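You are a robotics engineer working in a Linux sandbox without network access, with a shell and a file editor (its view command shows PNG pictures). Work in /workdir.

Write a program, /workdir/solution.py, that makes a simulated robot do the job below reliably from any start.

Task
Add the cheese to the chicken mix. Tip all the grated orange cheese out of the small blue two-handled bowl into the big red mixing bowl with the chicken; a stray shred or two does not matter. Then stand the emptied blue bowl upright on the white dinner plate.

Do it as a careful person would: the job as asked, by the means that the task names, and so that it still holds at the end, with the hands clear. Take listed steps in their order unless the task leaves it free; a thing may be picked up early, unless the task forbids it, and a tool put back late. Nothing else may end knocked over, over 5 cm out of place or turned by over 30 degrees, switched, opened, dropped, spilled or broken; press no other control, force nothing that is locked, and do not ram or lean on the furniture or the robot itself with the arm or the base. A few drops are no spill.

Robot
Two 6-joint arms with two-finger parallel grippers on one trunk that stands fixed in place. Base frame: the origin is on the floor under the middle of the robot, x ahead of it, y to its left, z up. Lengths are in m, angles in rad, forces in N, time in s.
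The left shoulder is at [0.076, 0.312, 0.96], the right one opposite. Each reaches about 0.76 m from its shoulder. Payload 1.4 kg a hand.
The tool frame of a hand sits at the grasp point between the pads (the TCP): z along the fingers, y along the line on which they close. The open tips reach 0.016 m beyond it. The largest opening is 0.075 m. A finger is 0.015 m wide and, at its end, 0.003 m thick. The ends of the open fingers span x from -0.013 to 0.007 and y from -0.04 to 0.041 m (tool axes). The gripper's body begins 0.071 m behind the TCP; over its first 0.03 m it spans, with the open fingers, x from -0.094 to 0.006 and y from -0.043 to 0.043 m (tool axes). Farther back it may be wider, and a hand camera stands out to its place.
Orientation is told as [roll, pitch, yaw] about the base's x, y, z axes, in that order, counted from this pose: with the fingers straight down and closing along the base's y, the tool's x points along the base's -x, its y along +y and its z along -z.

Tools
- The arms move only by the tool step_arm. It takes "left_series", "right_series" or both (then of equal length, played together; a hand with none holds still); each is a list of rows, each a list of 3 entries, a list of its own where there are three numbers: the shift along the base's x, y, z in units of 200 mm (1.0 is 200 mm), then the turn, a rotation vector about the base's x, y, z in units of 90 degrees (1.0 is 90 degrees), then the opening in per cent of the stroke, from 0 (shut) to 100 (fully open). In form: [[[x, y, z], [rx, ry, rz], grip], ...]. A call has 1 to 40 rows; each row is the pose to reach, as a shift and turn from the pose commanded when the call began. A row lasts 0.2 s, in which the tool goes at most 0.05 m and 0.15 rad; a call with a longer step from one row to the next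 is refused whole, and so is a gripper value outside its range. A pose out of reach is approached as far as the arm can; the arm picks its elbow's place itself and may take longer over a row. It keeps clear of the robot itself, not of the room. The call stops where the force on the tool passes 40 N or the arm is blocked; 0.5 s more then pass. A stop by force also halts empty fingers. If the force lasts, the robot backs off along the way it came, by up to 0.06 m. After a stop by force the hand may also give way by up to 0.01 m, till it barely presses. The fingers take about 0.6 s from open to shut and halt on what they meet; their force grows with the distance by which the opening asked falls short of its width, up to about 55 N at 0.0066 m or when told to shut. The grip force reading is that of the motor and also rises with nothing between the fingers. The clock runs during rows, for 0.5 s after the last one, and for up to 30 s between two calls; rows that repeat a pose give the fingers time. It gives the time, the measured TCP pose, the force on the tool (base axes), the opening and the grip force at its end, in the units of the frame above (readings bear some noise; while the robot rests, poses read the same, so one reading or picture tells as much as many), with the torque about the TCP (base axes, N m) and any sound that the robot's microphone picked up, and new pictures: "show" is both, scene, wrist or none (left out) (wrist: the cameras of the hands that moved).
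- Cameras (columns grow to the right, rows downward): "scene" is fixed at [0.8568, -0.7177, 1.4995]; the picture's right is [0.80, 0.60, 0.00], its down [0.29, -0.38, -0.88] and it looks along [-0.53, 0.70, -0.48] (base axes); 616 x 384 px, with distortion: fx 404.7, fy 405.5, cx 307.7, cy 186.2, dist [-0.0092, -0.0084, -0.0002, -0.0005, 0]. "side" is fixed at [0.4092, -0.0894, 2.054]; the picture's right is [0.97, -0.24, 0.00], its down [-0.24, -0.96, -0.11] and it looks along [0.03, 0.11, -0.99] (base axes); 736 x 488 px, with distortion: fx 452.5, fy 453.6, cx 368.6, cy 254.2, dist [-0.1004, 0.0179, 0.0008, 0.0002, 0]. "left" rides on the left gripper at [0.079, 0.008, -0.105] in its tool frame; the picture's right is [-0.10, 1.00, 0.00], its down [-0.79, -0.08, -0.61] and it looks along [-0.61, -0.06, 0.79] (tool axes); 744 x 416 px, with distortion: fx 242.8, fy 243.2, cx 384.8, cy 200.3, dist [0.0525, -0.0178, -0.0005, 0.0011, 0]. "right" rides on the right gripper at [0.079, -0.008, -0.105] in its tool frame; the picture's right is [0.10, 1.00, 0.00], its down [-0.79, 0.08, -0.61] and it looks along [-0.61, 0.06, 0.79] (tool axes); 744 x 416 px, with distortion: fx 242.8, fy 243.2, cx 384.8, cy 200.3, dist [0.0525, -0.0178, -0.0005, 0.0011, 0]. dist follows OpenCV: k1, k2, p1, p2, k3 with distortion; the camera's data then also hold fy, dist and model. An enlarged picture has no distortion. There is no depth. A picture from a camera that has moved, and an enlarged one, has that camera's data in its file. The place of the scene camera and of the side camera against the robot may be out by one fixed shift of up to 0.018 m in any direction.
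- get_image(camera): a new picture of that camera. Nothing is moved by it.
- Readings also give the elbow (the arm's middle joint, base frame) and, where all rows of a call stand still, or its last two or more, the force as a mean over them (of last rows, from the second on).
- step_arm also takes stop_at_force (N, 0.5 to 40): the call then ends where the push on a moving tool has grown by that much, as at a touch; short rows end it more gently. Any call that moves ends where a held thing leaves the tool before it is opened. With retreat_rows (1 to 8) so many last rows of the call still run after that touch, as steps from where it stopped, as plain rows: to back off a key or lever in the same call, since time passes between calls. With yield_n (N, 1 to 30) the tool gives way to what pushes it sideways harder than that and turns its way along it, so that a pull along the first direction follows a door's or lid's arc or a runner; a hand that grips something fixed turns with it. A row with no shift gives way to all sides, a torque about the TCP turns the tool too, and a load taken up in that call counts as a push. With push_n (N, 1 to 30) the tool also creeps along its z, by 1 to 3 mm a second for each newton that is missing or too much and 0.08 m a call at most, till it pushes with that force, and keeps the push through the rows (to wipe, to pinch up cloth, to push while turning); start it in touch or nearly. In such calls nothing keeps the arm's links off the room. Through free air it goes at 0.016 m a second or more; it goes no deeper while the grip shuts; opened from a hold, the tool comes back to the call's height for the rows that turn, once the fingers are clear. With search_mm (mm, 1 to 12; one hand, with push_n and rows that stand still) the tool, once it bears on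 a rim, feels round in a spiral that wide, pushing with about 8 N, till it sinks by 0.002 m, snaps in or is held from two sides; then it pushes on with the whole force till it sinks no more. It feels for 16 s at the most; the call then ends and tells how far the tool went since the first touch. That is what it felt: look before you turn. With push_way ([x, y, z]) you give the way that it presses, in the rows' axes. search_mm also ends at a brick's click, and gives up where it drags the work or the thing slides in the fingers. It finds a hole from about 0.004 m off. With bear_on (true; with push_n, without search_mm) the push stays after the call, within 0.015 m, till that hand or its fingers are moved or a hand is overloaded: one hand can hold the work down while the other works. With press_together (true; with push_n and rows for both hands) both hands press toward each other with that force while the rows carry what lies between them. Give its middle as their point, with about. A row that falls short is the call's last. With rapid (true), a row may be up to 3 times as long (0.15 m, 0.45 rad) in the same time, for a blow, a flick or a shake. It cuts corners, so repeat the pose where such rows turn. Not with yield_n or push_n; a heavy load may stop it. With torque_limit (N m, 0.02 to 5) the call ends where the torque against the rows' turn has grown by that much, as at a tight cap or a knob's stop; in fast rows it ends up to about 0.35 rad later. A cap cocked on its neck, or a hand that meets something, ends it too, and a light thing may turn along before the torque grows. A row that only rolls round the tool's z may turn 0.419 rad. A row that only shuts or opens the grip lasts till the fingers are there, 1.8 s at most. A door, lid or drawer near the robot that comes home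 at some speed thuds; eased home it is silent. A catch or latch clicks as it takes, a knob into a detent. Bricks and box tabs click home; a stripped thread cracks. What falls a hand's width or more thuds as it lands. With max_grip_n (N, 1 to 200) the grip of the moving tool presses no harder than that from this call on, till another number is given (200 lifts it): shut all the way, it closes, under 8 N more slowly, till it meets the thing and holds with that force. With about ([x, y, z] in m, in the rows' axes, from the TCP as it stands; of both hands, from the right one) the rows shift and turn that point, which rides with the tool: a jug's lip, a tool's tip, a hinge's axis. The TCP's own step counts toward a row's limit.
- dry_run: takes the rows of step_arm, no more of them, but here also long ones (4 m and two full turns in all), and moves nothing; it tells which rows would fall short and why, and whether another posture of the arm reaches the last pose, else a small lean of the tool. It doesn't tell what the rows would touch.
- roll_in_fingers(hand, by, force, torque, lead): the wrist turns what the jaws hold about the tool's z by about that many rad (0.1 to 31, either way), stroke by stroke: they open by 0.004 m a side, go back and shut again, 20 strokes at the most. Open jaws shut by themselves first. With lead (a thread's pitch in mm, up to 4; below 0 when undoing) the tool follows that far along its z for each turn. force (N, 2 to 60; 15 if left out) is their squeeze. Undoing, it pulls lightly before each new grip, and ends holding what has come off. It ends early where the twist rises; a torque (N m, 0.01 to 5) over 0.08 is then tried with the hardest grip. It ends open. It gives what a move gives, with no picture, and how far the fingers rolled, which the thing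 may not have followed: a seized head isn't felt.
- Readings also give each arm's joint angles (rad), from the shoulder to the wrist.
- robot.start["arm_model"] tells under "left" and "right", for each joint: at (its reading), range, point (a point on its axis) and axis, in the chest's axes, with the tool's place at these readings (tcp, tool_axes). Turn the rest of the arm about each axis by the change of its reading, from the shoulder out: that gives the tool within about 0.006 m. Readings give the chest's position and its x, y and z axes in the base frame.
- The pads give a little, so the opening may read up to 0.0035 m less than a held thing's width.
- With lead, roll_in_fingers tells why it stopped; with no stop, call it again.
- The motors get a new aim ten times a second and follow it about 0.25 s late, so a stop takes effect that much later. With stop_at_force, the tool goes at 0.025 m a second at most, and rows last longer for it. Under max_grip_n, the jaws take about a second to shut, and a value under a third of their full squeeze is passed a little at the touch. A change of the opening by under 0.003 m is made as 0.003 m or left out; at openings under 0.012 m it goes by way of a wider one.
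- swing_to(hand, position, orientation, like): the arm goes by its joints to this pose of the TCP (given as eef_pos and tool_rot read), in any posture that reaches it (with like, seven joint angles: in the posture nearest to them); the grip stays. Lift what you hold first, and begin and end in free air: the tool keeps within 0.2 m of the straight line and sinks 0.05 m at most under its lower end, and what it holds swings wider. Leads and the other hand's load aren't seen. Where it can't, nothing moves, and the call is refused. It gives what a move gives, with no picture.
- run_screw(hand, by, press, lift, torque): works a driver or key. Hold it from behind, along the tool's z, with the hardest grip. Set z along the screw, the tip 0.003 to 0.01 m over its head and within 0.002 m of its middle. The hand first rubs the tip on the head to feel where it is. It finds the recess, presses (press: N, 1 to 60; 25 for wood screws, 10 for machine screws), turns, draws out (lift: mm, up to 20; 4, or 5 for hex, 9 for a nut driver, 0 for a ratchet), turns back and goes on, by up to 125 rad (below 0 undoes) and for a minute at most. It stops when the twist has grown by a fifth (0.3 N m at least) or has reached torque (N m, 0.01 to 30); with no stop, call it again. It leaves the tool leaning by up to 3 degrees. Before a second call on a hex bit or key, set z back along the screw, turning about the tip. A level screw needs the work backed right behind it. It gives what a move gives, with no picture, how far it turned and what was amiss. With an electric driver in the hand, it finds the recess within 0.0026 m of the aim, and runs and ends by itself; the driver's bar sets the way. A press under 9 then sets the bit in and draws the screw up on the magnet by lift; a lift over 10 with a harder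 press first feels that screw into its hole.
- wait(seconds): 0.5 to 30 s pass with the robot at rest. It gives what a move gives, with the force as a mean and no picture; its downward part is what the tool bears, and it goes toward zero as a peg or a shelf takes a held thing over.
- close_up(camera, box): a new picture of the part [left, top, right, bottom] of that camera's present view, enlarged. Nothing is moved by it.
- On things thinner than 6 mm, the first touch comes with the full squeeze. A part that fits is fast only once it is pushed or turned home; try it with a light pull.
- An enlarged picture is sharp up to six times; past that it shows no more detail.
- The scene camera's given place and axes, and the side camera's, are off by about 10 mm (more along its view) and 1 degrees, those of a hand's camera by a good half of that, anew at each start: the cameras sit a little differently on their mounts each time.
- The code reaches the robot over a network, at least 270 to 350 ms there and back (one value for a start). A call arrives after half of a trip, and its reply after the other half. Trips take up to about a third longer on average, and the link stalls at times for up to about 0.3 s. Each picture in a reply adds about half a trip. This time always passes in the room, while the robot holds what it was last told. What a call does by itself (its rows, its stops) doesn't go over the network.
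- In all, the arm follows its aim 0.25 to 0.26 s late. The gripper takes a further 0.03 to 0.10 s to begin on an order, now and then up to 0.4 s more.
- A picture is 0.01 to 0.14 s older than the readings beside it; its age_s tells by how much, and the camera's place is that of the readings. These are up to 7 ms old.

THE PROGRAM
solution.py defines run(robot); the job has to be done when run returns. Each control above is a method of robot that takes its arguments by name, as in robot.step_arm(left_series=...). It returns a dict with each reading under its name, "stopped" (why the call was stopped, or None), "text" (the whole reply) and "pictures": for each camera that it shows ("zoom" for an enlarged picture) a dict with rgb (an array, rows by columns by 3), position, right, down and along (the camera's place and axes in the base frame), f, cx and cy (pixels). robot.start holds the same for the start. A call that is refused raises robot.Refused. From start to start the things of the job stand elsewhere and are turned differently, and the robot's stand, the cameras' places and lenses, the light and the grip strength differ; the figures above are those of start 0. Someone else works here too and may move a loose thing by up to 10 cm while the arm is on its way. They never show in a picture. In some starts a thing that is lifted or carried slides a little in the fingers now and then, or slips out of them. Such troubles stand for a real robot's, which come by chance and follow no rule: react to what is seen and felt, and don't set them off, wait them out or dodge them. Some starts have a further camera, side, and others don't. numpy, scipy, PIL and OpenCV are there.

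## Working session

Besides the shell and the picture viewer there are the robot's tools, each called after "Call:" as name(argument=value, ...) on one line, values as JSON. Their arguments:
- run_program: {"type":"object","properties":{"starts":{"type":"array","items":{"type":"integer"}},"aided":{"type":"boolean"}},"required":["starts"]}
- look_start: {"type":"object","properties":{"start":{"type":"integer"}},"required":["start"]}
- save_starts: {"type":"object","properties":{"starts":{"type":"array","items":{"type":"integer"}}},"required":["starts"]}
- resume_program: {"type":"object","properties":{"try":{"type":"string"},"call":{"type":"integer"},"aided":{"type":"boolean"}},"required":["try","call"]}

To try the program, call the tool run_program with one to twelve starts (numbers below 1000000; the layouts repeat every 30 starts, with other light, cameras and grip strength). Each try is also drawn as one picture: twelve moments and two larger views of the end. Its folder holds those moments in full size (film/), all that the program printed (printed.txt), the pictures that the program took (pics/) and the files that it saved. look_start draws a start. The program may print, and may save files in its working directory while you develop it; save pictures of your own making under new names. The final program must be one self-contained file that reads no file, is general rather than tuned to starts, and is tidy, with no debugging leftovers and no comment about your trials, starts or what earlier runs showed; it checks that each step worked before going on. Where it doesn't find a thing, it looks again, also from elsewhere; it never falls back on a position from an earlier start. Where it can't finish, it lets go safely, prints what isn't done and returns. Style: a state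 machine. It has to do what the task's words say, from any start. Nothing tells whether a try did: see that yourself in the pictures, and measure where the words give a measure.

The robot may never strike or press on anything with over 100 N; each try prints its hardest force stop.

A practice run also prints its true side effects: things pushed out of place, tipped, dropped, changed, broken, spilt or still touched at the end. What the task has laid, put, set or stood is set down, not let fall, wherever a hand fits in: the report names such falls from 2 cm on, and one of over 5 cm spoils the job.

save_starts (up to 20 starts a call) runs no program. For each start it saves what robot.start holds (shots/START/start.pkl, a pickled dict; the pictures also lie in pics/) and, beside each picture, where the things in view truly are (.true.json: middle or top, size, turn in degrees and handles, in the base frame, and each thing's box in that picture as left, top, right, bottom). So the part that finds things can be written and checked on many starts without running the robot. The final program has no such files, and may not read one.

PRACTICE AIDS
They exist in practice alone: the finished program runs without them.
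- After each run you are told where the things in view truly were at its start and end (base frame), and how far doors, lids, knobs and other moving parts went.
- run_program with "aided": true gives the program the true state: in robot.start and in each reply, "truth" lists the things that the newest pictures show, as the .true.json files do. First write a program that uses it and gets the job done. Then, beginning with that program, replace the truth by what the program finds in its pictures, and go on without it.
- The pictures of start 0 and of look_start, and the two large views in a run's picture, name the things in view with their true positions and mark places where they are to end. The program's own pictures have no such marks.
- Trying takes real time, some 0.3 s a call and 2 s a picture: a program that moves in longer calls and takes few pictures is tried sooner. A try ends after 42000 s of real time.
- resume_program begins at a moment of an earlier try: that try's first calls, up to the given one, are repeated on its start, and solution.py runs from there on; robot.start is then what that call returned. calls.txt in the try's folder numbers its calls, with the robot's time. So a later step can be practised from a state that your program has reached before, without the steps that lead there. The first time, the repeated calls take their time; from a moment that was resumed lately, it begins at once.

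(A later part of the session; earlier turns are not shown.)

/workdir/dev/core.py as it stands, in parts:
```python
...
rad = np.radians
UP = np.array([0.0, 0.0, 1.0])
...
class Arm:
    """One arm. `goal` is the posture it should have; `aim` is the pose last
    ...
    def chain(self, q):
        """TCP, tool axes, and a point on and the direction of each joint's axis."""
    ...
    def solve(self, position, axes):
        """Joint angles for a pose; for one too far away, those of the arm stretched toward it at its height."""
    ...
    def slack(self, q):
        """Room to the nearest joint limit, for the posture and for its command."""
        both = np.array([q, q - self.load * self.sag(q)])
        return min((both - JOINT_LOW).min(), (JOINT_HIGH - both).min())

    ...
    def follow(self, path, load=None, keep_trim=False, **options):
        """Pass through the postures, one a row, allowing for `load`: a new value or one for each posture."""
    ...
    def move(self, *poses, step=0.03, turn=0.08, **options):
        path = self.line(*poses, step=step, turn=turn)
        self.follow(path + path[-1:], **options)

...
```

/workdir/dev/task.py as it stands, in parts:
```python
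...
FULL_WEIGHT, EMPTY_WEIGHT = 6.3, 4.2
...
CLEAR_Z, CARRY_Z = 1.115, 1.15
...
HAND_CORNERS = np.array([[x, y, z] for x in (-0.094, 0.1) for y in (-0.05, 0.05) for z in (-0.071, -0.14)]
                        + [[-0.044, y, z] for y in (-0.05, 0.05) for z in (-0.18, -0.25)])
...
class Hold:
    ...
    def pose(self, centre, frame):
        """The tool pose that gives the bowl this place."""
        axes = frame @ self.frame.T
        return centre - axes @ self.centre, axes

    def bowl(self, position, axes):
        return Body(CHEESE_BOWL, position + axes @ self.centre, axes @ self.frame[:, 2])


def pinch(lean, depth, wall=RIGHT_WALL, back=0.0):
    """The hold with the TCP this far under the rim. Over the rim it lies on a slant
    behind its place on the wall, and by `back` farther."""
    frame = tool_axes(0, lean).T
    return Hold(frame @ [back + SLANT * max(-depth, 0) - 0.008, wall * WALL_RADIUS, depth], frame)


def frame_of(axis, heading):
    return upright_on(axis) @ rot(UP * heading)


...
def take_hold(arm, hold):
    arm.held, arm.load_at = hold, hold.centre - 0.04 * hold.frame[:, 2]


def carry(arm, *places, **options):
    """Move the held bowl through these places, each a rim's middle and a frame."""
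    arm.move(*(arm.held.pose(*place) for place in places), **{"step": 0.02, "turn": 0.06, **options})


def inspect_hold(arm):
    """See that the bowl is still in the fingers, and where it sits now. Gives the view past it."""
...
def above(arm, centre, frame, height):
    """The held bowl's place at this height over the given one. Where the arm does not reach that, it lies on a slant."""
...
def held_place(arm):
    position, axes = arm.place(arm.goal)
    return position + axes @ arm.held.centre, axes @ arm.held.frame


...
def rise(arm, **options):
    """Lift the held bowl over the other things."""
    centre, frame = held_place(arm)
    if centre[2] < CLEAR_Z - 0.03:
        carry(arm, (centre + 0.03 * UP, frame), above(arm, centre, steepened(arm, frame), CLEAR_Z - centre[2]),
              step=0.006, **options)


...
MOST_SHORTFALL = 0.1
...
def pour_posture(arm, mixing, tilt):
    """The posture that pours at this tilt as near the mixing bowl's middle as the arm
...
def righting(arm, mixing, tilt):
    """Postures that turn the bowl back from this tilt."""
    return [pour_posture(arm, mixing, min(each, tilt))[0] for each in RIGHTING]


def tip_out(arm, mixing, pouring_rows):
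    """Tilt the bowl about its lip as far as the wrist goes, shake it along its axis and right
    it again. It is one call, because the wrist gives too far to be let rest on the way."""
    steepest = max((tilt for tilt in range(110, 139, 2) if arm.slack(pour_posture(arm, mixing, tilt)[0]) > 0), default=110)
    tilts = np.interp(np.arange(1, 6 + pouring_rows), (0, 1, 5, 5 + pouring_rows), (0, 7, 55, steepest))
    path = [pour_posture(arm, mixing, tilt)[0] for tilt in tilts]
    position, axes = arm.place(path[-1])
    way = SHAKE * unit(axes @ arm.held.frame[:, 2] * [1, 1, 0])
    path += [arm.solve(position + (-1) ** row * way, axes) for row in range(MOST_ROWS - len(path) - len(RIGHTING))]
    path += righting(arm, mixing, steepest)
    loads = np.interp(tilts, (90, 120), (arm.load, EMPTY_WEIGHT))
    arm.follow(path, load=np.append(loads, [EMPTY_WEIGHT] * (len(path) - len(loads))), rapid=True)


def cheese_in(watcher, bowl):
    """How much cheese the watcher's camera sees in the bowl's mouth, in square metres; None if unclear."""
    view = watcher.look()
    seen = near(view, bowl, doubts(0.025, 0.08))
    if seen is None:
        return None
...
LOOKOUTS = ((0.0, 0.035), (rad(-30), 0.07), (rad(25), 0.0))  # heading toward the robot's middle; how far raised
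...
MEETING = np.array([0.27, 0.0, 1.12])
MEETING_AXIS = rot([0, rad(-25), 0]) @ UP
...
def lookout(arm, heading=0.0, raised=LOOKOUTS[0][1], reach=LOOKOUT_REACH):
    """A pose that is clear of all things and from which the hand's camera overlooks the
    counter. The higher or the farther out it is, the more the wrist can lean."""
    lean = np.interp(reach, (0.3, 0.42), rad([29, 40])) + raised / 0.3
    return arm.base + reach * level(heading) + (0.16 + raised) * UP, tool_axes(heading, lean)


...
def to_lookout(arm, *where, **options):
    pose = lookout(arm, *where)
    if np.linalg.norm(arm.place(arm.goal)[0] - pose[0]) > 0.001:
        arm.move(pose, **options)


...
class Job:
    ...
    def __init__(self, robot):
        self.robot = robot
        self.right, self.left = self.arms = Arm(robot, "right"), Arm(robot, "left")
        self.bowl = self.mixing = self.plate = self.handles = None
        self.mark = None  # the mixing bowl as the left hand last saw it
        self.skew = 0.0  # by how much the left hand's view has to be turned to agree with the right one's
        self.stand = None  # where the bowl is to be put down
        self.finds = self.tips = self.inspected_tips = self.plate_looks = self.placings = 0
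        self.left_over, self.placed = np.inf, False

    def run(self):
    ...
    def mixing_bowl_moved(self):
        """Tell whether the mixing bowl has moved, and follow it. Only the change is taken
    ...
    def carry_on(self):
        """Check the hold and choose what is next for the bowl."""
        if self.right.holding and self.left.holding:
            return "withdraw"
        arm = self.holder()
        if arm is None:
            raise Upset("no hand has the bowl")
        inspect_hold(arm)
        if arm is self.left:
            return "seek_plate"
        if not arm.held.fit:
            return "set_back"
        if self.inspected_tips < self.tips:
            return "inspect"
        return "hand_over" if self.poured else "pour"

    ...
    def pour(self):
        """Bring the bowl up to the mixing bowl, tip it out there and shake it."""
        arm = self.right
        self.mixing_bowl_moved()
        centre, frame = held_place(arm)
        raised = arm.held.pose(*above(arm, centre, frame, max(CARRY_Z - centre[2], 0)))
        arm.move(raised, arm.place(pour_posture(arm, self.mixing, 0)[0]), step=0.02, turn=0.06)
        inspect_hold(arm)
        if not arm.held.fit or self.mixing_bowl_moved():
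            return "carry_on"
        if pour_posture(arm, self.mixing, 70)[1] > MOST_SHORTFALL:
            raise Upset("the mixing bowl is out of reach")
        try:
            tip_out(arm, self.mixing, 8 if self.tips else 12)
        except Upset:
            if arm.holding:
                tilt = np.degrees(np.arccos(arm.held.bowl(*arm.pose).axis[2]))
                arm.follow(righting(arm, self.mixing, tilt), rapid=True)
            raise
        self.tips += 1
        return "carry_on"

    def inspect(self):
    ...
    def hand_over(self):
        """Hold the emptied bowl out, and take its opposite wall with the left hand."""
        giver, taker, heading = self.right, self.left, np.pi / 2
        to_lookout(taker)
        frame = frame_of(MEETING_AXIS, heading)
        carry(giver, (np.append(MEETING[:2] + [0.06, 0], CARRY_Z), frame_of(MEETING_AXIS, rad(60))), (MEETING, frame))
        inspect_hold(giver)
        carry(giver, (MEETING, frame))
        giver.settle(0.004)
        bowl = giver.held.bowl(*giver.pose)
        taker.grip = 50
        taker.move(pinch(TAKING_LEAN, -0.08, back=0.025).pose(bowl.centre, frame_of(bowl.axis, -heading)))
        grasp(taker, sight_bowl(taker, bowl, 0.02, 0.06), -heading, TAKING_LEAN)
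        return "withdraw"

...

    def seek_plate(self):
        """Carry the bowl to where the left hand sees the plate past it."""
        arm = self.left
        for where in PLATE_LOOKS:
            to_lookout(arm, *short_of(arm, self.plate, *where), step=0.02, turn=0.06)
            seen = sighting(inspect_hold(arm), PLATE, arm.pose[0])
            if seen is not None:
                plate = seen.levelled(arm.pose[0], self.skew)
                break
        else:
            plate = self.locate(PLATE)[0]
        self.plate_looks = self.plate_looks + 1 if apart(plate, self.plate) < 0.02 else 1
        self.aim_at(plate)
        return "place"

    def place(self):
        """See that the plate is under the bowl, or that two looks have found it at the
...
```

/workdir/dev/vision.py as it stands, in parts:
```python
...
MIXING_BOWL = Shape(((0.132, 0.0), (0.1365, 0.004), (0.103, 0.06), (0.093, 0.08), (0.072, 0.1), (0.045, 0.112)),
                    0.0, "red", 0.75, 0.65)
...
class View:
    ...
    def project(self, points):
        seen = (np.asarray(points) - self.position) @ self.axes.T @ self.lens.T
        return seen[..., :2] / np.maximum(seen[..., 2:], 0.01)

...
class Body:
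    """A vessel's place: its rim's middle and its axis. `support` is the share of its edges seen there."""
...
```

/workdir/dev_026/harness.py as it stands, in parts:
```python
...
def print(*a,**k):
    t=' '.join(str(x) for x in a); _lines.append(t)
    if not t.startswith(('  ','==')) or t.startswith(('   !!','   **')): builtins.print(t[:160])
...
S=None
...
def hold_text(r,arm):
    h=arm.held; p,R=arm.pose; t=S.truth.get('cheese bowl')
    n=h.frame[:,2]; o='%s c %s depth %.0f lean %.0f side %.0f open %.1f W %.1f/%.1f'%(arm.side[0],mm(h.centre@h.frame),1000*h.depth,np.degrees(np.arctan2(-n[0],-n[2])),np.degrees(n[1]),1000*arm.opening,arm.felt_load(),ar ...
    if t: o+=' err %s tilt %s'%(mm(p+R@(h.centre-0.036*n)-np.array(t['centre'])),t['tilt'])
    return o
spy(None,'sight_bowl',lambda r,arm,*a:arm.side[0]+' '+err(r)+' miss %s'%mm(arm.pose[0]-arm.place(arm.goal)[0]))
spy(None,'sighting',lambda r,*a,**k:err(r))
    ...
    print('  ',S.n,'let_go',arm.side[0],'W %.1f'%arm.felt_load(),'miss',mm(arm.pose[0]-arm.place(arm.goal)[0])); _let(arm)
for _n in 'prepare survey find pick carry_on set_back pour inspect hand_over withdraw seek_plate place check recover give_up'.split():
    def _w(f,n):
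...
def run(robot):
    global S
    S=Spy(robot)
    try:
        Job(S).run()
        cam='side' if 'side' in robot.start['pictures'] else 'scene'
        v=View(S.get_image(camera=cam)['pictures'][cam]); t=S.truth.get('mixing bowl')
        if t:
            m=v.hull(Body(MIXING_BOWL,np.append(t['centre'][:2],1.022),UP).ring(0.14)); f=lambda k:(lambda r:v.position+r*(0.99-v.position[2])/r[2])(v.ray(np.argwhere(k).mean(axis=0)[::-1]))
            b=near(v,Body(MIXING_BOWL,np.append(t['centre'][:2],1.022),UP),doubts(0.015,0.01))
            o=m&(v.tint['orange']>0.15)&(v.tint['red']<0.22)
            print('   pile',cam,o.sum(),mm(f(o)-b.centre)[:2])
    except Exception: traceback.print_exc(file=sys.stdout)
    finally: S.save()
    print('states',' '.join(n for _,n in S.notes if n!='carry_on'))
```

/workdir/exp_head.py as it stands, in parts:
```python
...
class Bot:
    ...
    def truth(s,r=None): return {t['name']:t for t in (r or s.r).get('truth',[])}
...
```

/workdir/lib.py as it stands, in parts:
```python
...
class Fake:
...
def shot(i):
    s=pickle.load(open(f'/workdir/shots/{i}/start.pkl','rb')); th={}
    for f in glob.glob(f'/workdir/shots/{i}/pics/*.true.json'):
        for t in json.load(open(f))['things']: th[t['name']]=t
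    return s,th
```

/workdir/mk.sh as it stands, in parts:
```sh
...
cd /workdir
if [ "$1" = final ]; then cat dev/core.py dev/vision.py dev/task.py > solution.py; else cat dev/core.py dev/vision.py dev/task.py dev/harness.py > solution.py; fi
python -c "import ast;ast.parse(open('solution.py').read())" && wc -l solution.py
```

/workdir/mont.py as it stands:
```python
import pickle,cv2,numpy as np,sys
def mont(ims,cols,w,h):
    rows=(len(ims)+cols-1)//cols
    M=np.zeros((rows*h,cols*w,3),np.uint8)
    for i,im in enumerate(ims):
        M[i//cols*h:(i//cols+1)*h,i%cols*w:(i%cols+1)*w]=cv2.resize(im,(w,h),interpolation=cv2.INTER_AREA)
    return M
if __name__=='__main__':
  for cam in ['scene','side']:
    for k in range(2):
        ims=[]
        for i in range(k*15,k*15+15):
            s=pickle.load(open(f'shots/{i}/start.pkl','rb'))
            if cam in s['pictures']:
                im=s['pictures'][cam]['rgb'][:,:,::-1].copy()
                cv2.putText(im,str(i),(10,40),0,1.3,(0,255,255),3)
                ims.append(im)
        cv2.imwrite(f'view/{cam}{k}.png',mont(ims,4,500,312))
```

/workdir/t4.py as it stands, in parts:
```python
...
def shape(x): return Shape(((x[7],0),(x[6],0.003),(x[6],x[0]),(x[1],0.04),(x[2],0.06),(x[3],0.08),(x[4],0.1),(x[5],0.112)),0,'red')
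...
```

View /workdir/view/a.png

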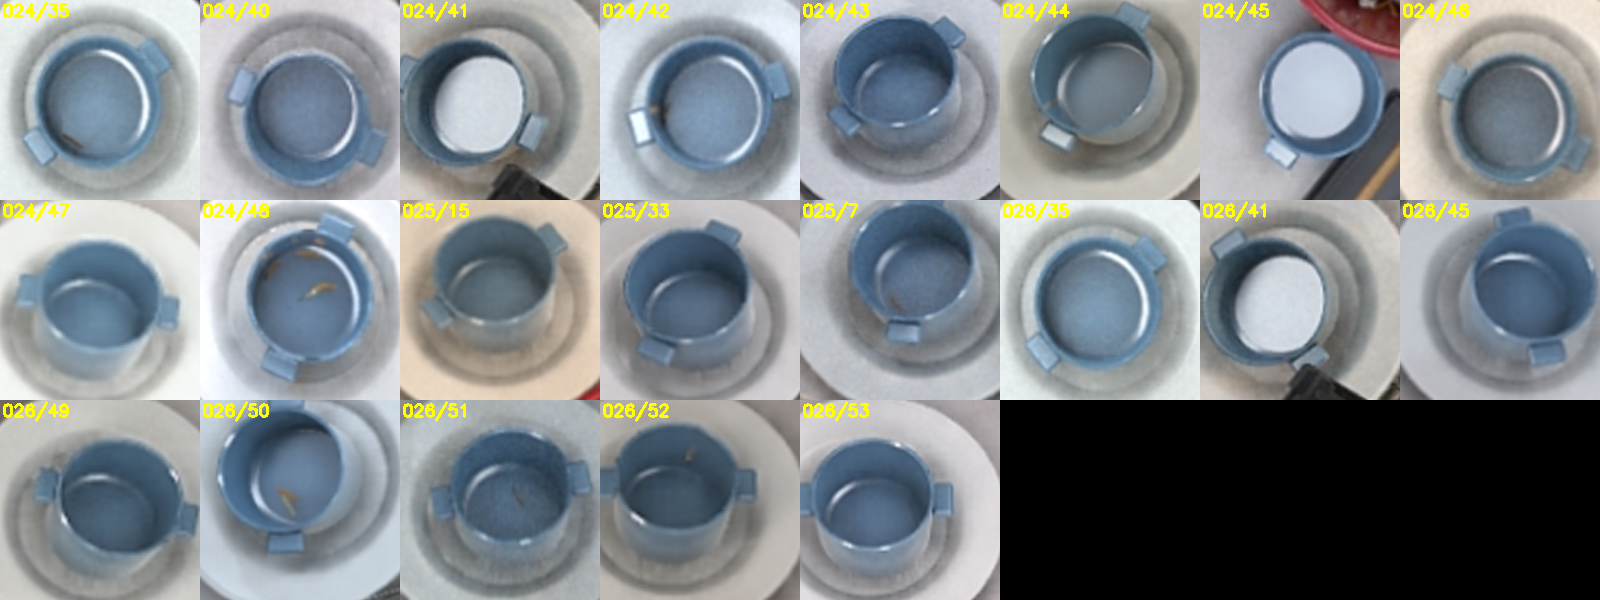

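```bash
cd /workdir && for d in runs/02[23456]*; do echo ${d:5} "$(grep -v '^states\|pile' $d/printed.txt | cut -c1-60 | tr '\n' '|')" $(grep -c '== .* set_back' $d/detail.txt) $(grep inspect_hold $d/detail.txt | head -1 | grep -o 'depth.*open [0-9.]*'); done; python - <<'E'
import cv2,glob,numpy as np
from mont import mont
ims=[]
for d in ('024_start48','026_start50','026_start52','024_start35'):
    p=sorted(glob.glob('runs/'+d+'/pics/*.png'))
    z=[f for f in p if 'zoom' in f]; r=[f for f in p if 'right' in f]
    ims+= [cv2.imread(r[5]),cv2.imread(r[6]),cv2.convertScaleAbs(cv2.imread(z[-1]),alpha=2)]
cv2.imwrite('view/a.png',mont(ims,3,600,336))
E
```

```text
022_start13  0 depth 28 lean 47 side 0 open 9.4
022_start15  0 depth 28 lean 45 side 0 open 9.4
022_start16  0 depth 31 lean 44 side 0 open 9.2
022_start17  0 depth 29 lean 47 side 1 open 9.0
022_start19    !! 25 step_arm stopped in row 12 (right hand): the held t|pick: stopped in row 12 (right hand): the held thing left th| 0 depth 30 lean 46 side 0 open 8.9
022_start26  0 depth 32 lean 41 side 0 open 8.4
022_start27  0 depth 32 lean 45 side 1 open 9.1
022_start28  0 depth 33 lean 46 side 0 open 10.2
023_start30  0 depth 29 lean 47 side 1 open 10.1
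023_start31  0 depth 30 lean 47 side 1 open 9.9
023_start32  0 depth 32 lean 46 side 1 open 10.3
023_start33  0 depth 31 lean 44 side 2 open 9.2
023_start34  0 depth 29 lean 47 side 2 open 9.0
023_start35    !! 25 step_arm stopped in row 23 (right hand): the held t|pick: stopped in row 23 (right hand): the held thing left th|   !! 51 step_arm stopped in row 17 (right hand): the held t|pick: stopped in row 17 (right hand): the held thing left th| 0 depth 28 lean 46 side 1 open 9.3
023_start36  0 depth 30 lean 44 side -1 open 9.7
023_start37 pick: the bowl is not where it was| 0 depth 26 lean 53 side -1 open 11.5
023_start38  0 depth 35 lean 43 side 1 open 10.6
023_start39  0 depth 30 lean 47 side 1 open 9.9
024_start35    !! 28 step_arm stopped in row 16 (right hand): the held t|pick: stopped in row 16 (right hand): the held thing left th|pick: the fingers do not come to lie about the wall| 0 depth 27 lean 45 side 1 open 8.7
024_start40  0 depth 32 lean 44 side 1 open 9.8
024_start41    !! 60 step_arm stopped in row 17 (right hand): the held t|pick: stopped in row 17 (right hand): the held thing left th|   ** moved 91 mixing bowl [520 -30 966] [543 -15 966]| 2 depth 31 lean 43 side 0 open 9.0
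024_start42  0 depth 32 lean 46 side 2 open 10.1
024_start43  0 depth 32 lean 46 side 1 open 10.7
024_start44  0 depth 28 lean 47 side 1 open 9.6
024_start45 pick: the bowl is not where it was|   !! 72 step_arm stopped in row 2 (right hand): the force o|pick: stopped in row 2 (right hand): the force on the tool p|pick: the blue bowl is out of reach|pick: the bowl is not where it was|pick: the blue bowl is out of reach|Not done: the blue bowl was not seen standing on the plate.| 1 depth 30 lean 46 side 2 open 9.7
024_start46  0 depth 27 lean 44 side 0 open 7.7
024_start47  0 depth 32 lean 47 side 2 open 9.7
024_start48  0 depth 34 lean 45 side 2 open 10.2
025_start15  1 depth 31 lean 46 side -2 open 9.7
025_start33  1 depth 31 lean 43 side -0 open 9.0
025_start7  1 depth 37 lean 45 side -1 open 11.4
026_start35    !! 28 step_arm stopped in row 20 (right hand): the held t|pick: stopped in row 20 (right hand): the held thing left th| 0 depth 29 lean 46 side 1 open 9.6
026_start41    !! 55 step_arm stopped in row 14 (right hand): the held t|pick: stopped in row 14 (right hand): the held thing left th|pick: the bowl is not where it was| 1 depth 31 lean 43 side 0 open 9.4
026_start45  0 depth 28 lean 45 side 1 open 9.0
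026_start49    !! 25 step_arm stopped in row 10 (right hand): the held t|pick: stopped in row 10 (right hand): the held thing left th| 0 depth 29 lean 47 side 1 open 9.7
026_start50  0 depth 34 lean 44 side 0 open 10.9
026_start51  0 depth 33 lean 43 side 0 open 9.0
026_start52    !! 29 step_arm stopped in row 12 (right hand): the held t|pick: stopped in row 12 (right hand): the held thing left th| 0 depth 30 lean 45 side 1 open 9.9
026_start53 hand_over: the fingers have not got the wall well|hand_over: the fingers have not got the wall well| 0 depth 30 lean 46 side 1 open 8.4
```

View /workdir/view/a.png

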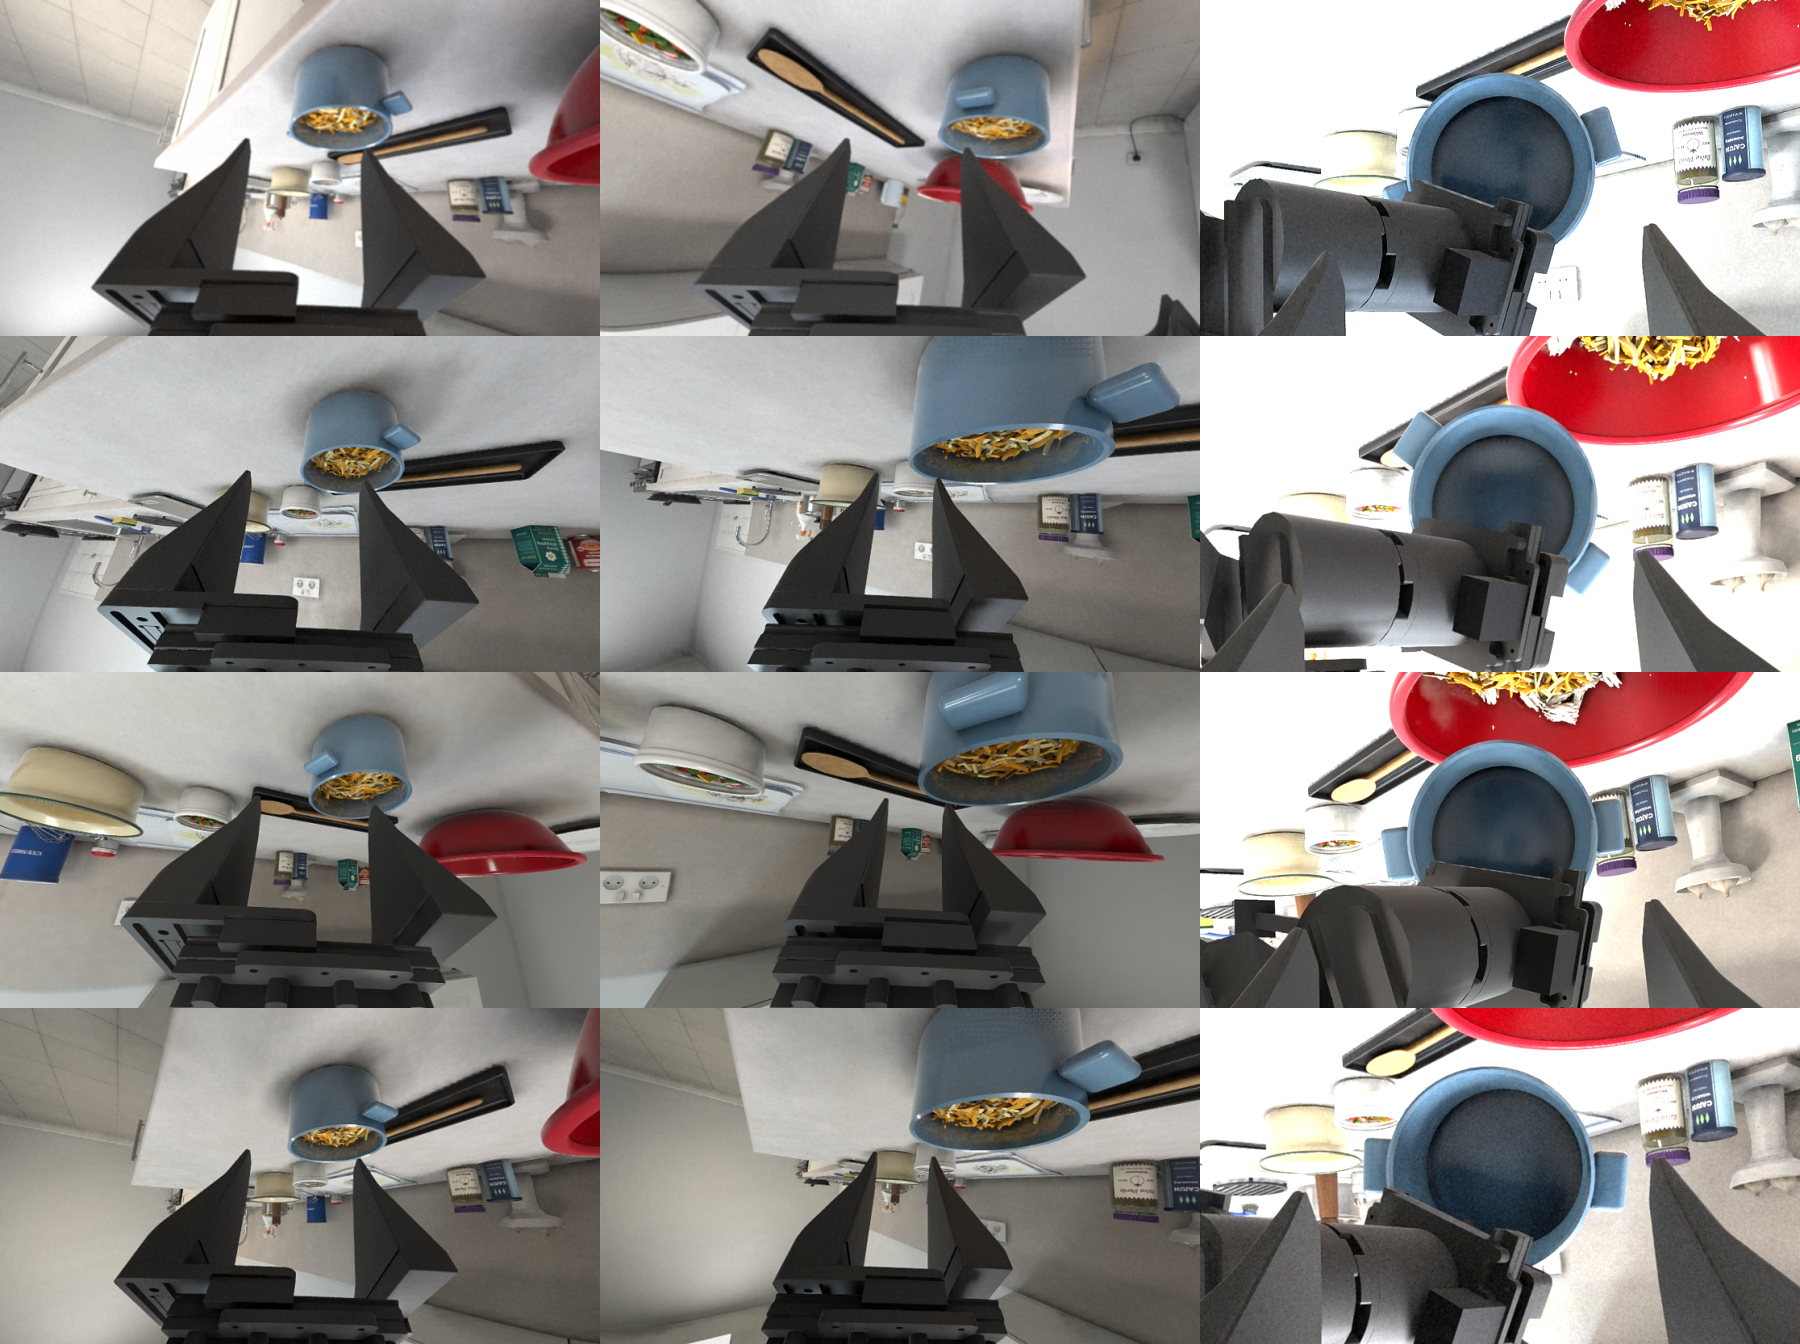

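```bash
cd /workdir && cat > t42.py <<'E'
exec(open('lib.py').read()); exec(open('dev/task.py').read())
def pts(arm,q):
    p,R,P,_=arm.chain(q)
    return np.vstack([p+HAND_CORNERS@R.T,p,P[2:5],p+R@[0.1,0,-0.12],np.linspace(P[2],P[3],5)])
for i in range(30):
    s,th=shot(i); Lf=Arm(Fake(s),'left'); R=Arm(Fake(s),'right'); c=np.array(th['mixing bowl']['centre']); m=Body(MIXING_BOWL,np.append(c[:2],1.022),UP)
    out=[]
    for A,lean in ((R,45),(Lf,47)):
        take_hold(A,pinch(rad(lean),0.03)); A.load=EMPTY_WEIGHT
        steepest = max((tilt for tilt in range(110, 139, 2) if A.slack(pour_posture(A, m, tilt)[0]) > 0), default=110)
        P=[pour_posture(A,m,t) for t in np.linspace(0,steepest,20)]
        out+=[steepest,round(max(p[1] for p in P),3),round(min(A.slack(p[0]) for p in P),2)]
    d=[min(np.linalg.norm(pts(Lf,p[0])[:,None]-pts(R,R.solve(*lookout(R,*w)))[None],axis=2).min() for p in P) for w in ((0,0.035),(rad(-30),0.07))]
    print(i,c[:2],out,np.round(d,3))
E
python t42.py
```

```text
0 [0.57 0.02] [138, np.float64(0.155), np.float64(0.06), 138, np.float64(0.135), np.float64(0.03)] [0.186 0.31 ]
1 [ 0.62 -0.08] [138, np.float64(0.155), np.float64(0.06), 138, np.float64(0.23), np.float64(0.08)] [0.161 0.268]
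2 [ 0.67 -0.08] [138, np.float64(0.2), np.float64(0.09), 138, np.float64(0.27), np.float64(0.07)] [0.178 0.291]
3 [0.57 0.02] [138, np.float64(0.155), np.float64(0.06), 138, np.float64(0.135), np.float64(0.03)] [0.186 0.31 ]
4 [0.67 0.02] [138, np.float64(0.24), np.float64(0.08), 138, np.float64(0.225), np.float64(0.08)] [0.232 0.364]
5 [ 0.57 -0.03] [136, np.float64(0.13), np.float64(0.04), 138, np.float64(0.16), np.float64(0.09)] [0.152 0.279]
6 [0.67 0.02] [138, np.float64(0.24), np.float64(0.08), 138, np.float64(0.225), np.float64(0.08)] [0.232 0.364]
7 [0.67 0.02] [138, np.float64(0.24), np.float64(0.08), 138, np.float64(0.225), np.float64(0.08)] [0.232 0.364]
8 [ 0.72 -0.03] [138, np.float64(0.265), np.float64(0.08), 138, np.float64(0.29), np.float64(0.07)] [0.217 0.347]
9 [0.57 0.02] [138, np.float64(0.155), np.float64(0.06), 138, np.float64(0.135), np.float64(0.03)] [0.186 0.31 ]
10 [ 0.612 -0.044] [138, np.float64(0.16), np.float64(0.07), 138, np.float64(0.2), np.float64(0.08)] [0.176 0.288]
11 [ 0.52 -0.03] [134, np.float64(0.085), np.float64(0.01), 138, np.float64(0.12), np.float64(0.0)] [0.129 0.242]
12 [0.67 0.02] [138, np.float64(0.24), np.float64(0.08), 138, np.float64(0.225), np.float64(0.08)] [0.232 0.364]
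13 [ 0.57 -0.08] [136, np.float64(0.11), np.float64(0.0), 138, np.float64(0.19), np.float64(0.09)] [0.125 0.243]
14 [ 0.57 -0.08] [136, np.float64(0.11), np.float64(0.0), 138, np.float64(0.19), np.float64(0.09)] [0.125 0.243]
15 [ 0.62 -0.03] [138, np.float64(0.175), np.float64(0.09), 138, np.float64(0.2), np.float64(0.08)] [0.188 0.302]
16 [ 0.67 -0.08] [138, np.float64(0.2), np.float64(0.09), 138, np.float64(0.27), np.float64(0.07)] [0.178 0.291]
17 [ 0.62 -0.08] [138, np.float64(0.155), np.float64(0.06), 138, np.float64(0.23), np.float64(0.08)] [0.161 0.268]
18 [0.67 0.02] [138, np.float64(0.24), np.float64(0.08), 138, np.float64(0.225), np.float64(0.08)] [0.232 0.364]
19 [ 0.474 -0.023] [132, np.float64(0.05), np.float64(0.0), 134, np.float64(0.075), np.float64(0.02)] [0.115 0.219]
20 [ 0.64  -0.005] [138, np.float64(0.205), np.float64(0.09), 138, np.float64(0.205), np.float64(0.08)] [0.208 0.332]
21 [ 0.67 -0.08] [138, np.float64(0.2), np.float64(0.09), 138, np.float64(0.27), np.float64(0.07)] [0.178 0.291]
22 [ 0.585 -0.065] [136, np.float64(0.13), np.float64(0.04), 138, np.float64(0.19), np.float64(0.09)] [0.143 0.26 ]
23 [0.57 0.02] [138, np.float64(0.155), np.float64(0.06), 138, np.float64(0.135), np.float64(0.03)] [0.186 0.31 ]
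24 [ 0.62 -0.03] [138, np.float64(0.175), np.float64(0.09), 138, np.float64(0.2), np.float64(0.08)] [0.188 0.302]
25 [0.663 0.046] [138, np.float64(0.25), np.float64(0.08), 138, np.float64(0.205), np.float64(0.08)] [0.247 0.38 ]
26 [ 0.62 -0.08] [138, np.float64(0.155), np.float64(0.06), 138, np.float64(0.23), np.float64(0.08)] [0.161 0.268]
27 [ 0.62 -0.03] [138, np.float64(0.175), np.float64(0.09), 138, np.float64(0.2), np.float64(0.08)] [0.188 0.302]
28 [ 0.611 -0.042] [138, np.float64(0.16), np.float64(0.07), 138, np.float64(0.2), np.float64(0.08)] [0.176 0.289]
29 [ 0.608 -0.164] [136, np.float64(0.115), np.float64(0.02), 138, np.float64(0.27), np.float64(0.07)] [0.109 0.208]
```

```bash
cd /workdir && cp -r dev dev_028 && python - <<'E'
p='dev/task.py'; s=open(p).read()
def rep(old,new):
    global s
    assert s.count(old)==1,old; s=s.replace(old,new)
rep('''def tip_out(arm, mixing, pouring_rows):
    """Tilt the bowl about its lip as far as the wrist goes, shake it along its axis and right
    it again. It is one call, because the wrist gives too far to be let rest on the way."""
''','''def bring_up(arm, mixing):
    """Carry the bowl up to the mixing bowl, and see how it sits in the fingers there."""
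    centre, frame = held_place(arm)
    raised = arm.held.pose(*above(arm, centre, frame, max(CARRY_Z - centre[2], 0)))
    arm.move(raised, arm.place(pour_posture(arm, mixing, 0)[0]), step=0.02, turn=0.06)
    inspect_hold(arm)


def tip_out(arm, mixing, pouring_rows):
    """Tilt the bowl about its lip as far as the wrist goes, shake it along its axis and right
    it again. It is one call, because the wrist gives too far to be let rest on the way."""
''')
rep('''    arm.follow(path, load=np.append(loads, [EMPTY_WEIGHT] * (len(path) - len(loads))), rapid=True)
''','''    try:
        arm.follow(path, load=np.append(loads, [EMPTY_WEIGHT] * (len(path) - len(loads))), rapid=True)
    except Upset:
        if arm.holding:
            tilt = np.degrees(np.arccos(arm.held.bowl(*arm.pose).axis[2]))
            arm.follow(righting(arm, mixing, tilt), rapid=True)
        raise
''')
rep('''        centre, frame = held_place(arm)
        raised = arm.held.pose(*above(arm, centre, frame, max(CARRY_Z - centre[2], 0)))
        arm.move(raised, arm.place(pour_posture(arm, self.mixing, 0)[0]), step=0.02, turn=0.06)
        inspect_hold(arm)
        if not arm.held.fit''','''        bring_up(arm, self.mixing)
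        if not arm.held.fit''')
rep('''        try:
            tip_out(arm, self.mixing, 8 if self.tips else 12)
        except Upset:
            if arm.holding:
                tilt = np.degrees(np.arccos(arm.held.bowl(*arm.pose).axis[2]))
                arm.follow(righting(arm, self.mixing, tilt), rapid=True)
            raise
        self.tips += 1
''','''        tip_out(arm, self.mixing, 8 if self.tips else 12)
        self.tips += 1
''')
rep('''        if arm is self.left:
            return "seek_plate"
''','''        if arm is self.left:
            return "seek_plate" if self.shaken else "shake_out"
''')
rep('''        self.left_over, self.placed = np.inf, False
''','''        self.left_over, self.shaken, self.placed = np.inf, False, False
''')
rep('''        to_lookout(taker)
        frame = frame_of(MEETING_AXIS''','''        self.mixing_bowl_moved()
        frame = frame_of(MEETING_AXIS''')
rep('''    def seek_plate(self):
''','''    def shake_out(self):
        """Tip the bowl once more, for the shreds that the right hand's finger kept against its wall."""
        arm, self.shaken = self.left, True
        to_lookout(self.right, *LOOKOUTS[1])
        bring_up(arm, self.mark)
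        if arm.held.fit and pour_posture(arm, self.mark, 90)[1] < MOST_SHORTFALL:
            tip_out(arm, self.mark, 8)
        return "carry_on"

    def seek_plate(self):
''')
open(p,'w').write(s)
p='dev/harness.py'; s=open(p).read()
rep("hand_over withdraw seek_plate","hand_over withdraw shake_out seek_plate")
open(p,'w').write(s)
E
./mk.sh; cat > t42.py <<'E'
exec(open('lib.py').read()); exec(open('dev/task.py').read())
for i in (1,2,8,13,19,29):
    s,th=shot(i); Lf=Arm(Fake(s),'left'); R=Arm(Fake(s),'right'); c=np.array(th['mixing bowl']['centre']); m=Body(MIXING_BOWL,np.append(c[:2],1.022),UP)
    out=[]
    for A,lean in ((R,45),(Lf,47)):
        take_hold(A,pinch(rad(lean),0.03)); A.load=EMPTY_WEIGHT
        out.append([int(1000*pour_posture(A,m,t)[1]) for t in (0,35,50,70,90,110,138)])
    print(i,c[:2],out)
E
python t42.py
```

```text
1317 solution.py
1 [ 0.62 -0.08] [[155, 40, 0, 0, 0, 0, 0], [230, 105, 55, 20, 5, 0, 0]]
2 [ 0.67 -0.08] [[200, 85, 35, 0, 0, 0, 0], [270, 150, 95, 60, 50, 30, 0]]
8 [ 0.72 -0.03] [[265, 150, 95, 60, 40, 20, 0], [290, 170, 115, 80, 65, 50, 10]]
13 [ 0.57 -0.08] [[110, 0, 0, 0, 0, 0, 0], [190, 65, 15, 0, 0, 0, 0]]
19 [ 0.474 -0.023] [[50, 0, 0, 0, 0, 0, 0], [75, 0, 0, 0, 0, 0, 0]]
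29 [ 0.608 -0.164] [[115, 0, 0, 0, 0, 0, 0], [270, 150, 95, 60, 45, 30, 0]]
```

```bash
cd /workdir && python - <<'E'
p='dev/task.py'; s=open(p).read()
def rep(old,new):
    global s
    assert s.count(old)==1,old; s=s.replace(old,new)
rep('''        self.mixing_bowl_moved()
        frame = frame_of(MEETING_AXIS''','''        to_lookout(taker)
        frame = frame_of(MEETING_AXIS''')
rep('''        inspect_hold(giver)
        carry(giver, (MEETING, frame))
''','''        self.mixing_bowl_moved()
        inspect_hold(giver)
        carry(giver, (MEETING, frame))
''')
open(p,'w').write(s)
p='dev/harness.py'; s=open(p).read()
rep('''    except Exception: traceback''','''        t=S.truth.get('cheese bowl')
        if t:
            c=np.array(t['centre']); q=v.project(c); h=v.lens[0,0]/np.linalg.norm(c-v.position)*0.11
            S.close_up(camera=cam,box=[int(x) for x in np.clip([q[0]-1.5*h,q[1]-h,q[0]+1.5*h,q[1]+h],0,v.valid.shape[::-1]*2)])
    except Exception: traceback''')
open(p,'w').write(s)
E
./mk.sh
```

```text
1322 solution.py
```

Call:
run_program(starts=[48,116,118,50,52,119,38,109], aided=true)

```text
start 48: the program ran to its end; ended at 201 s after 85 calls; force stops 0; side effects: none; picture: runs/029_start48/film.png
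truly, at the start (base frame, m): cheese bowl middle [0.55, -0.26, 0.946], turned -4.0 degrees; mixing bowl middle [0.67, 0.02, 0.966], turned -90.0 degrees; dinner plate middle [0.62, 0.32, 0.922], turned -90.0 degrees; top worktop unit drawer middle [0.708, 0.42, 0.78], slid to 0.0 (shut 0.0, open 0.475)
truly, at the end (base frame, m): cheese bowl middle [0.619, 0.319, 0.952], turned 118.0 degrees; mixing bowl middle [0.67, 0.02, 0.966], turned -90.0 degrees; dinner plate middle [0.62, 0.32, 0.922], turned -90.0 degrees
truly, parts that move: top worktop unit drawer slides from 0 (shut) to 475 (open) mm: 0 at the start, 0 to 0 on the way, 0 at the end; second worktop unit drawer slides from 0 (shut) to 475 (open) mm: 0 at the start, 0 to 0 on the way, 0 at the end
states prepare survey find pick pour inspect hand_over withdraw shake_out seek_plate place check

start 116: the program ran to its end; ended at 199 s after 80 calls; force stops 0; side effects: none; picture: runs/029_start116/film.png
truly, at the start (base frame, m): cheese bowl middle [0.472, -0.417, 0.946], turned -178.0 degrees; mixing bowl middle [0.62, -0.08, 0.966], turned -90.0 degrees; dinner plate middle [0.537, 0.256, 0.922], turned -99.0 degrees; top worktop unit drawer middle [0.658, 0.32, 0.78], slid to 0.0 (shut 0.0, open 0.475); right pan cupboard door middle [0.459, -0.553, 0.511], turned to 0.0 degrees (shut 0.0, open 108.0); second worktop unit drawer middle [0.658, 0.32, 0.636], slid to 0.0 (shut 0.0, open 0.475)
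truly, at the end (base frame, m): cheese bowl middle [0.532, 0.253, 0.952], turned 44.0 degrees; mixing bowl middle [0.62, -0.08, 0.966], turned -90.0 degrees; dinner plate middle [0.537, 0.256, 0.922], turned -99.0 degrees
truly, parts that move: top worktop unit drawer slides from 0 (shut) to 475 (open) mm: 0 at the start, 0 to 0 on the way, 0 at the end; right pan cupboard door turns from 0 (shut) to 108 (open) degrees: 0 at the start, 0 to 0 on the way, 0 at the end; second worktop unit drawer slides from 0 (shut) to 475 (open) mm: 0 at the start, 0 to 0 on the way, 0 at the end
states prepare survey find pick pour inspect hand_over withdraw shake_out seek_plate place check

start 118: the program ran to its end; ended at 194 s after 82 calls; force stops 0; side effects: none; picture: runs/029_start118/film.png
truly, at the start (base frame, m): cheese bowl middle [0.484, -0.398, 0.946], turned -99.0 degrees; mixing bowl middle [0.611, -0.042, 0.966], turned 95.0 degrees; dinner plate middle [0.491, 0.291, 0.922], turned 177.0 degrees; right pan cupboard door middle [0.409, -0.553, 0.511], turned to 0.0 degrees (shut 0.0, open 108.0); wooden spoon middle [0.687, -0.395, 0.922], turned -89.0 degrees; spoon rest middle [0.687, -0.385, 0.917], turned -89.0 degrees; ramekin middle [0.73, -0.625, 0.939], turned -90.0 degrees
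truly, at the end (base frame, m): cheese bowl middle [0.493, 0.291, 0.952], turned 88.0 degrees; mixing bowl middle [0.611, -0.042, 0.966], turned 95.0 degrees; dinner plate middle [0.491, 0.291, 0.922], turned 178.0 degrees
truly, parts that move: right pan cupboard door turns from 0 (shut) to 108 (open) degrees: 0 at the start, 0 to 0 on the way, 0 at the end; top worktop unit drawer slides from 0 (shut) to 475 (open) mm: 0 at the start, 0 to 0 on the way, 0 at the end; second worktop unit drawer slides from 0 (shut) to 475 (open) mm: 0 at the start, 0 to 0 on the way, 0 at the end
states prepare survey find pick pour inspect hand_over withdraw shake_out seek_plate place check

start 50: the program ran to its end; ended at 205 s after 85 calls; force stops 0; side effects: none; picture: runs/029_start50/film.png
truly, at the start (base frame, m): cheese bowl middle [0.583, -0.421, 0.946], turned -147.0 degrees; mixing bowl middle [0.64, -0.005, 0.966], turned -94.0 degrees; dinner plate middle [0.532, 0.365, 0.922], turned -175.0 degrees; top worktop unit drawer middle [0.658, 0.37, 0.78], slid to 0.0 (shut 0.0, open 0.475); right pan cupboard door middle [0.459, -0.503, 0.511], turned to 0.0 degrees (shut 0.0, open 108.0); wooden spoon middle [0.737, -0.345, 0.922], turned -89.0 degrees
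truly, at the end (base frame, m): cheese bowl middle [0.537, 0.363, 0.952], turned 77.0 degrees; mixing bowl middle [0.64, -0.005, 0.966], turned -94.0 degrees; dinner plate middle [0.532, 0.365, 0.922], turned -175.0 degrees
truly, parts that move: top worktop unit drawer slides from 0 (shut) to 475 (open) mm: 0 at the start, 0 to 0 on the way, 0 at the end; right pan cupboard door turns from 0 (shut) to 108 (open) degrees: 0 at the start, 0 to 0 on the way, 0 at the end; second worktop unit drawer slides from 0 (shut) to 475 (open) mm: 0 at the start, 0 to 0 on the way, 0 at the end
states prepare survey find pick pour inspect hand_over withdraw shake_out seek_plate place check

start 52: the program ran to its end; ended at 229 s after 94 calls; force stops 0; side effects: none; picture: runs/029_start52/film.png
truly, at the start (base frame, m): cheese bowl middle [0.499, -0.438, 0.946], turned -23.0 degrees; mixing bowl middle [0.585, -0.065, 0.966], turned 0.0 degrees; dinner plate middle [0.505, 0.254, 0.922], turned -5.0 degrees; top worktop unit drawer middle [0.608, 0.32, 0.78], slid to 0.0 (shut 0.0, open 0.475); right pan cupboard door middle [0.409, -0.553, 0.511], turned to 0.0 degrees (shut 0.0, open 108.0); second worktop unit drawer middle [0.608, 0.32, 0.636], slid to 0.0 (shut 0.0, open 0.475); wooden spoon middle [0.687, -0.395, 0.922], turned -89.0 degrees; spoon rest middle [0.687, -0.385, 0.917], turned -89.0 degrees; ramekin middle [0.73, -0.625, 0.939], turned -90.0 degrees
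truly, at the end (base frame, m): cheese bowl middle [0.507, 0.251, 0.952], turned 87.0 degrees; mixing bowl middle [0.585, -0.065, 0.966], turned 0.0 degrees; dinner plate middle [0.505, 0.254, 0.922], turned -5.0 degrees
truly, parts that move: top worktop unit drawer slides from 0 (shut) to 475 (open) mm: 0 at the start, 0 to 0 on the way, 0 at the end; right pan cupboard door turns from 0 (shut) to 108 (open) degrees: 0 at the start, 0 to 0 on the way, 0 at the end; second worktop unit drawer slides from 0 (shut) to 475 (open) mm: 0 at the start, 0 to 0 on the way, 0 at the end
states prepare survey find pick pour inspect pour inspect hand_over withdraw shake_out seek_plate place check

start 119: the program ran to its end; ended at 206 s after 86 calls; force stops 0; side effects: none; picture: runs/029_start119/film.png
truly, at the start (base frame, m): cheese bowl middle [0.463, -0.492, 0.946], turned -172.0 degrees; mixing bowl middle [0.608, -0.164, 0.966], turned -91.0 degrees; dinner plate middle [0.507, 0.159, 0.922], turned 95.0 degrees; top worktop unit drawer middle [0.608, 0.22, 0.78], slid to 0.0 (shut 0.0, open 0.475); second worktop unit drawer middle [0.608, 0.22, 0.636], slid to 0.0 (shut 0.0, open 0.475); right pan cupboard door middle [0.409, -0.653, 0.511], turned to 0.0 degrees (shut 0.0, open 108.0); wooden spoon middle [0.687, -0.495, 0.922], turned -89.0 degrees; spoon rest middle [0.687, -0.485, 0.917], turned -89.0 degrees
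truly, at the end (base frame, m): cheese bowl middle [0.503, 0.156, 0.952], turned 24.0 degrees; mixing bowl middle [0.608, -0.164, 0.966], turned -91.0 degrees; dinner plate middle [0.507, 0.159, 0.922], turned 95.0 degrees
truly, parts that move: top worktop unit drawer slides from 0 (shut) to 475 (open) mm: 0 at the start, 0 to 0 on the way, 0 at the end; second worktop unit drawer slides from 0 (shut) to 475 (open) mm: 0 at the start, 0 to 0 on the way, 0 at the end; right pan cupboard door turns from 0 (shut) to 108 (open) degrees: 0 at the start, 0 to 0 on the way, 0 at the end
   !! 66 step_arm None ["row 21 (row 21: the arm can't take that pose from this posture; short by 0.005 m and 0.0 rad)"]
shake_out: left hand out of reach, approached as far as the arm can
states prepare survey find pick pour inspect hand_over withdraw shake_out recover seek_plate place check

start 38: the program ran to its end; ended at 196 s after 84 calls; force stops 0; side effects: none; picture: runs/029_start38/film.png
truly, at the start (base frame, m): cheese bowl middle [0.609, -0.36, 0.946], turned -71.0 degrees; mixing bowl middle [0.72, -0.03, 0.966], turned -90.0 degrees; dinner plate middle [0.67, 0.27, 0.922], turned -90.0 degrees; top worktop unit drawer middle [0.758, 0.37, 0.78], slid to 0.0 (shut 0.0, open 0.475); second worktop unit drawer middle [0.758, 0.37, 0.636], slid to 0.0 (shut 0.0, open 0.475); right pan cupboard door middle [0.559, -0.503, 0.511], turned to 0.0 degrees (shut 0.0, open 108.0)
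truly, at the end (base frame, m): cheese bowl middle [0.671, 0.264, 0.952], turned 95.0 degrees; mixing bowl middle [0.72, -0.03, 0.966], turned -90.0 degrees; dinner plate middle [0.67, 0.27, 0.922], turned -90.0 degrees
truly, parts that move: top worktop unit drawer slides from 0 (shut) to 475 (open) mm: 0 at the start, 0 to 0 on the way, 0 at the end; second worktop unit drawer slides from 0 (shut) to 475 (open) mm: 0 at the start, 0 to 0 on the way, 0 at the end; right pan cupboard door turns from 0 (shut) to 108 (open) degrees: 0 at the start, 0 to 0 on the way, 0 at the end
states prepare survey find pick pour inspect hand_over withdraw shake_out seek_plate place check

start 109: the program ran to its end; ended at 201 s after 84 calls; force stops 0; side effects: none; picture: runs/029_start109/film.png
truly, at the start (base frame, m): cheese bowl middle [0.502, -0.387, 0.946], turned 132.0 degrees; mixing bowl middle [0.474, -0.023, 0.966], turned 86.0 degrees; dinner plate middle [0.487, 0.336, 0.922], turned -12.0 degrees; right pan cupboard door middle [0.409, -0.503, 0.511], turned to 0.0 degrees (shut 0.0, open 108.0); wooden spoon middle [0.687, -0.345, 0.922], turned -89.0 degrees; ramekin middle [0.73, -0.575, 0.939], turned -90.0 degrees; spoon rest middle [0.687, -0.335, 0.917], turned -89.0 degrees
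truly, at the end (base frame, m): cheese bowl middle [0.483, 0.332, 0.952], turned -70.0 degrees; mixing bowl middle [0.474, -0.023, 0.966], turned 86.0 degrees; dinner plate middle [0.487, 0.336, 0.922], turned -12.0 degrees
truly, parts that move: right pan cupboard door turns from 0 (shut) to 108 (open) degrees: 0 at the start, 0 to 0 on the way, 0 at the end; top worktop unit drawer slides from 0 (shut) to 475 (open) mm: 0 at the start, 0 to 0 on the way, 0 at the end; second worktop unit drawer slides from 0 (shut) to 475 (open) mm: 0 at the start, 0 to 0 on the way, 0 at the end
states prepare survey find pick pour inspect hand_over withdraw shake_out seek_plate place check
```

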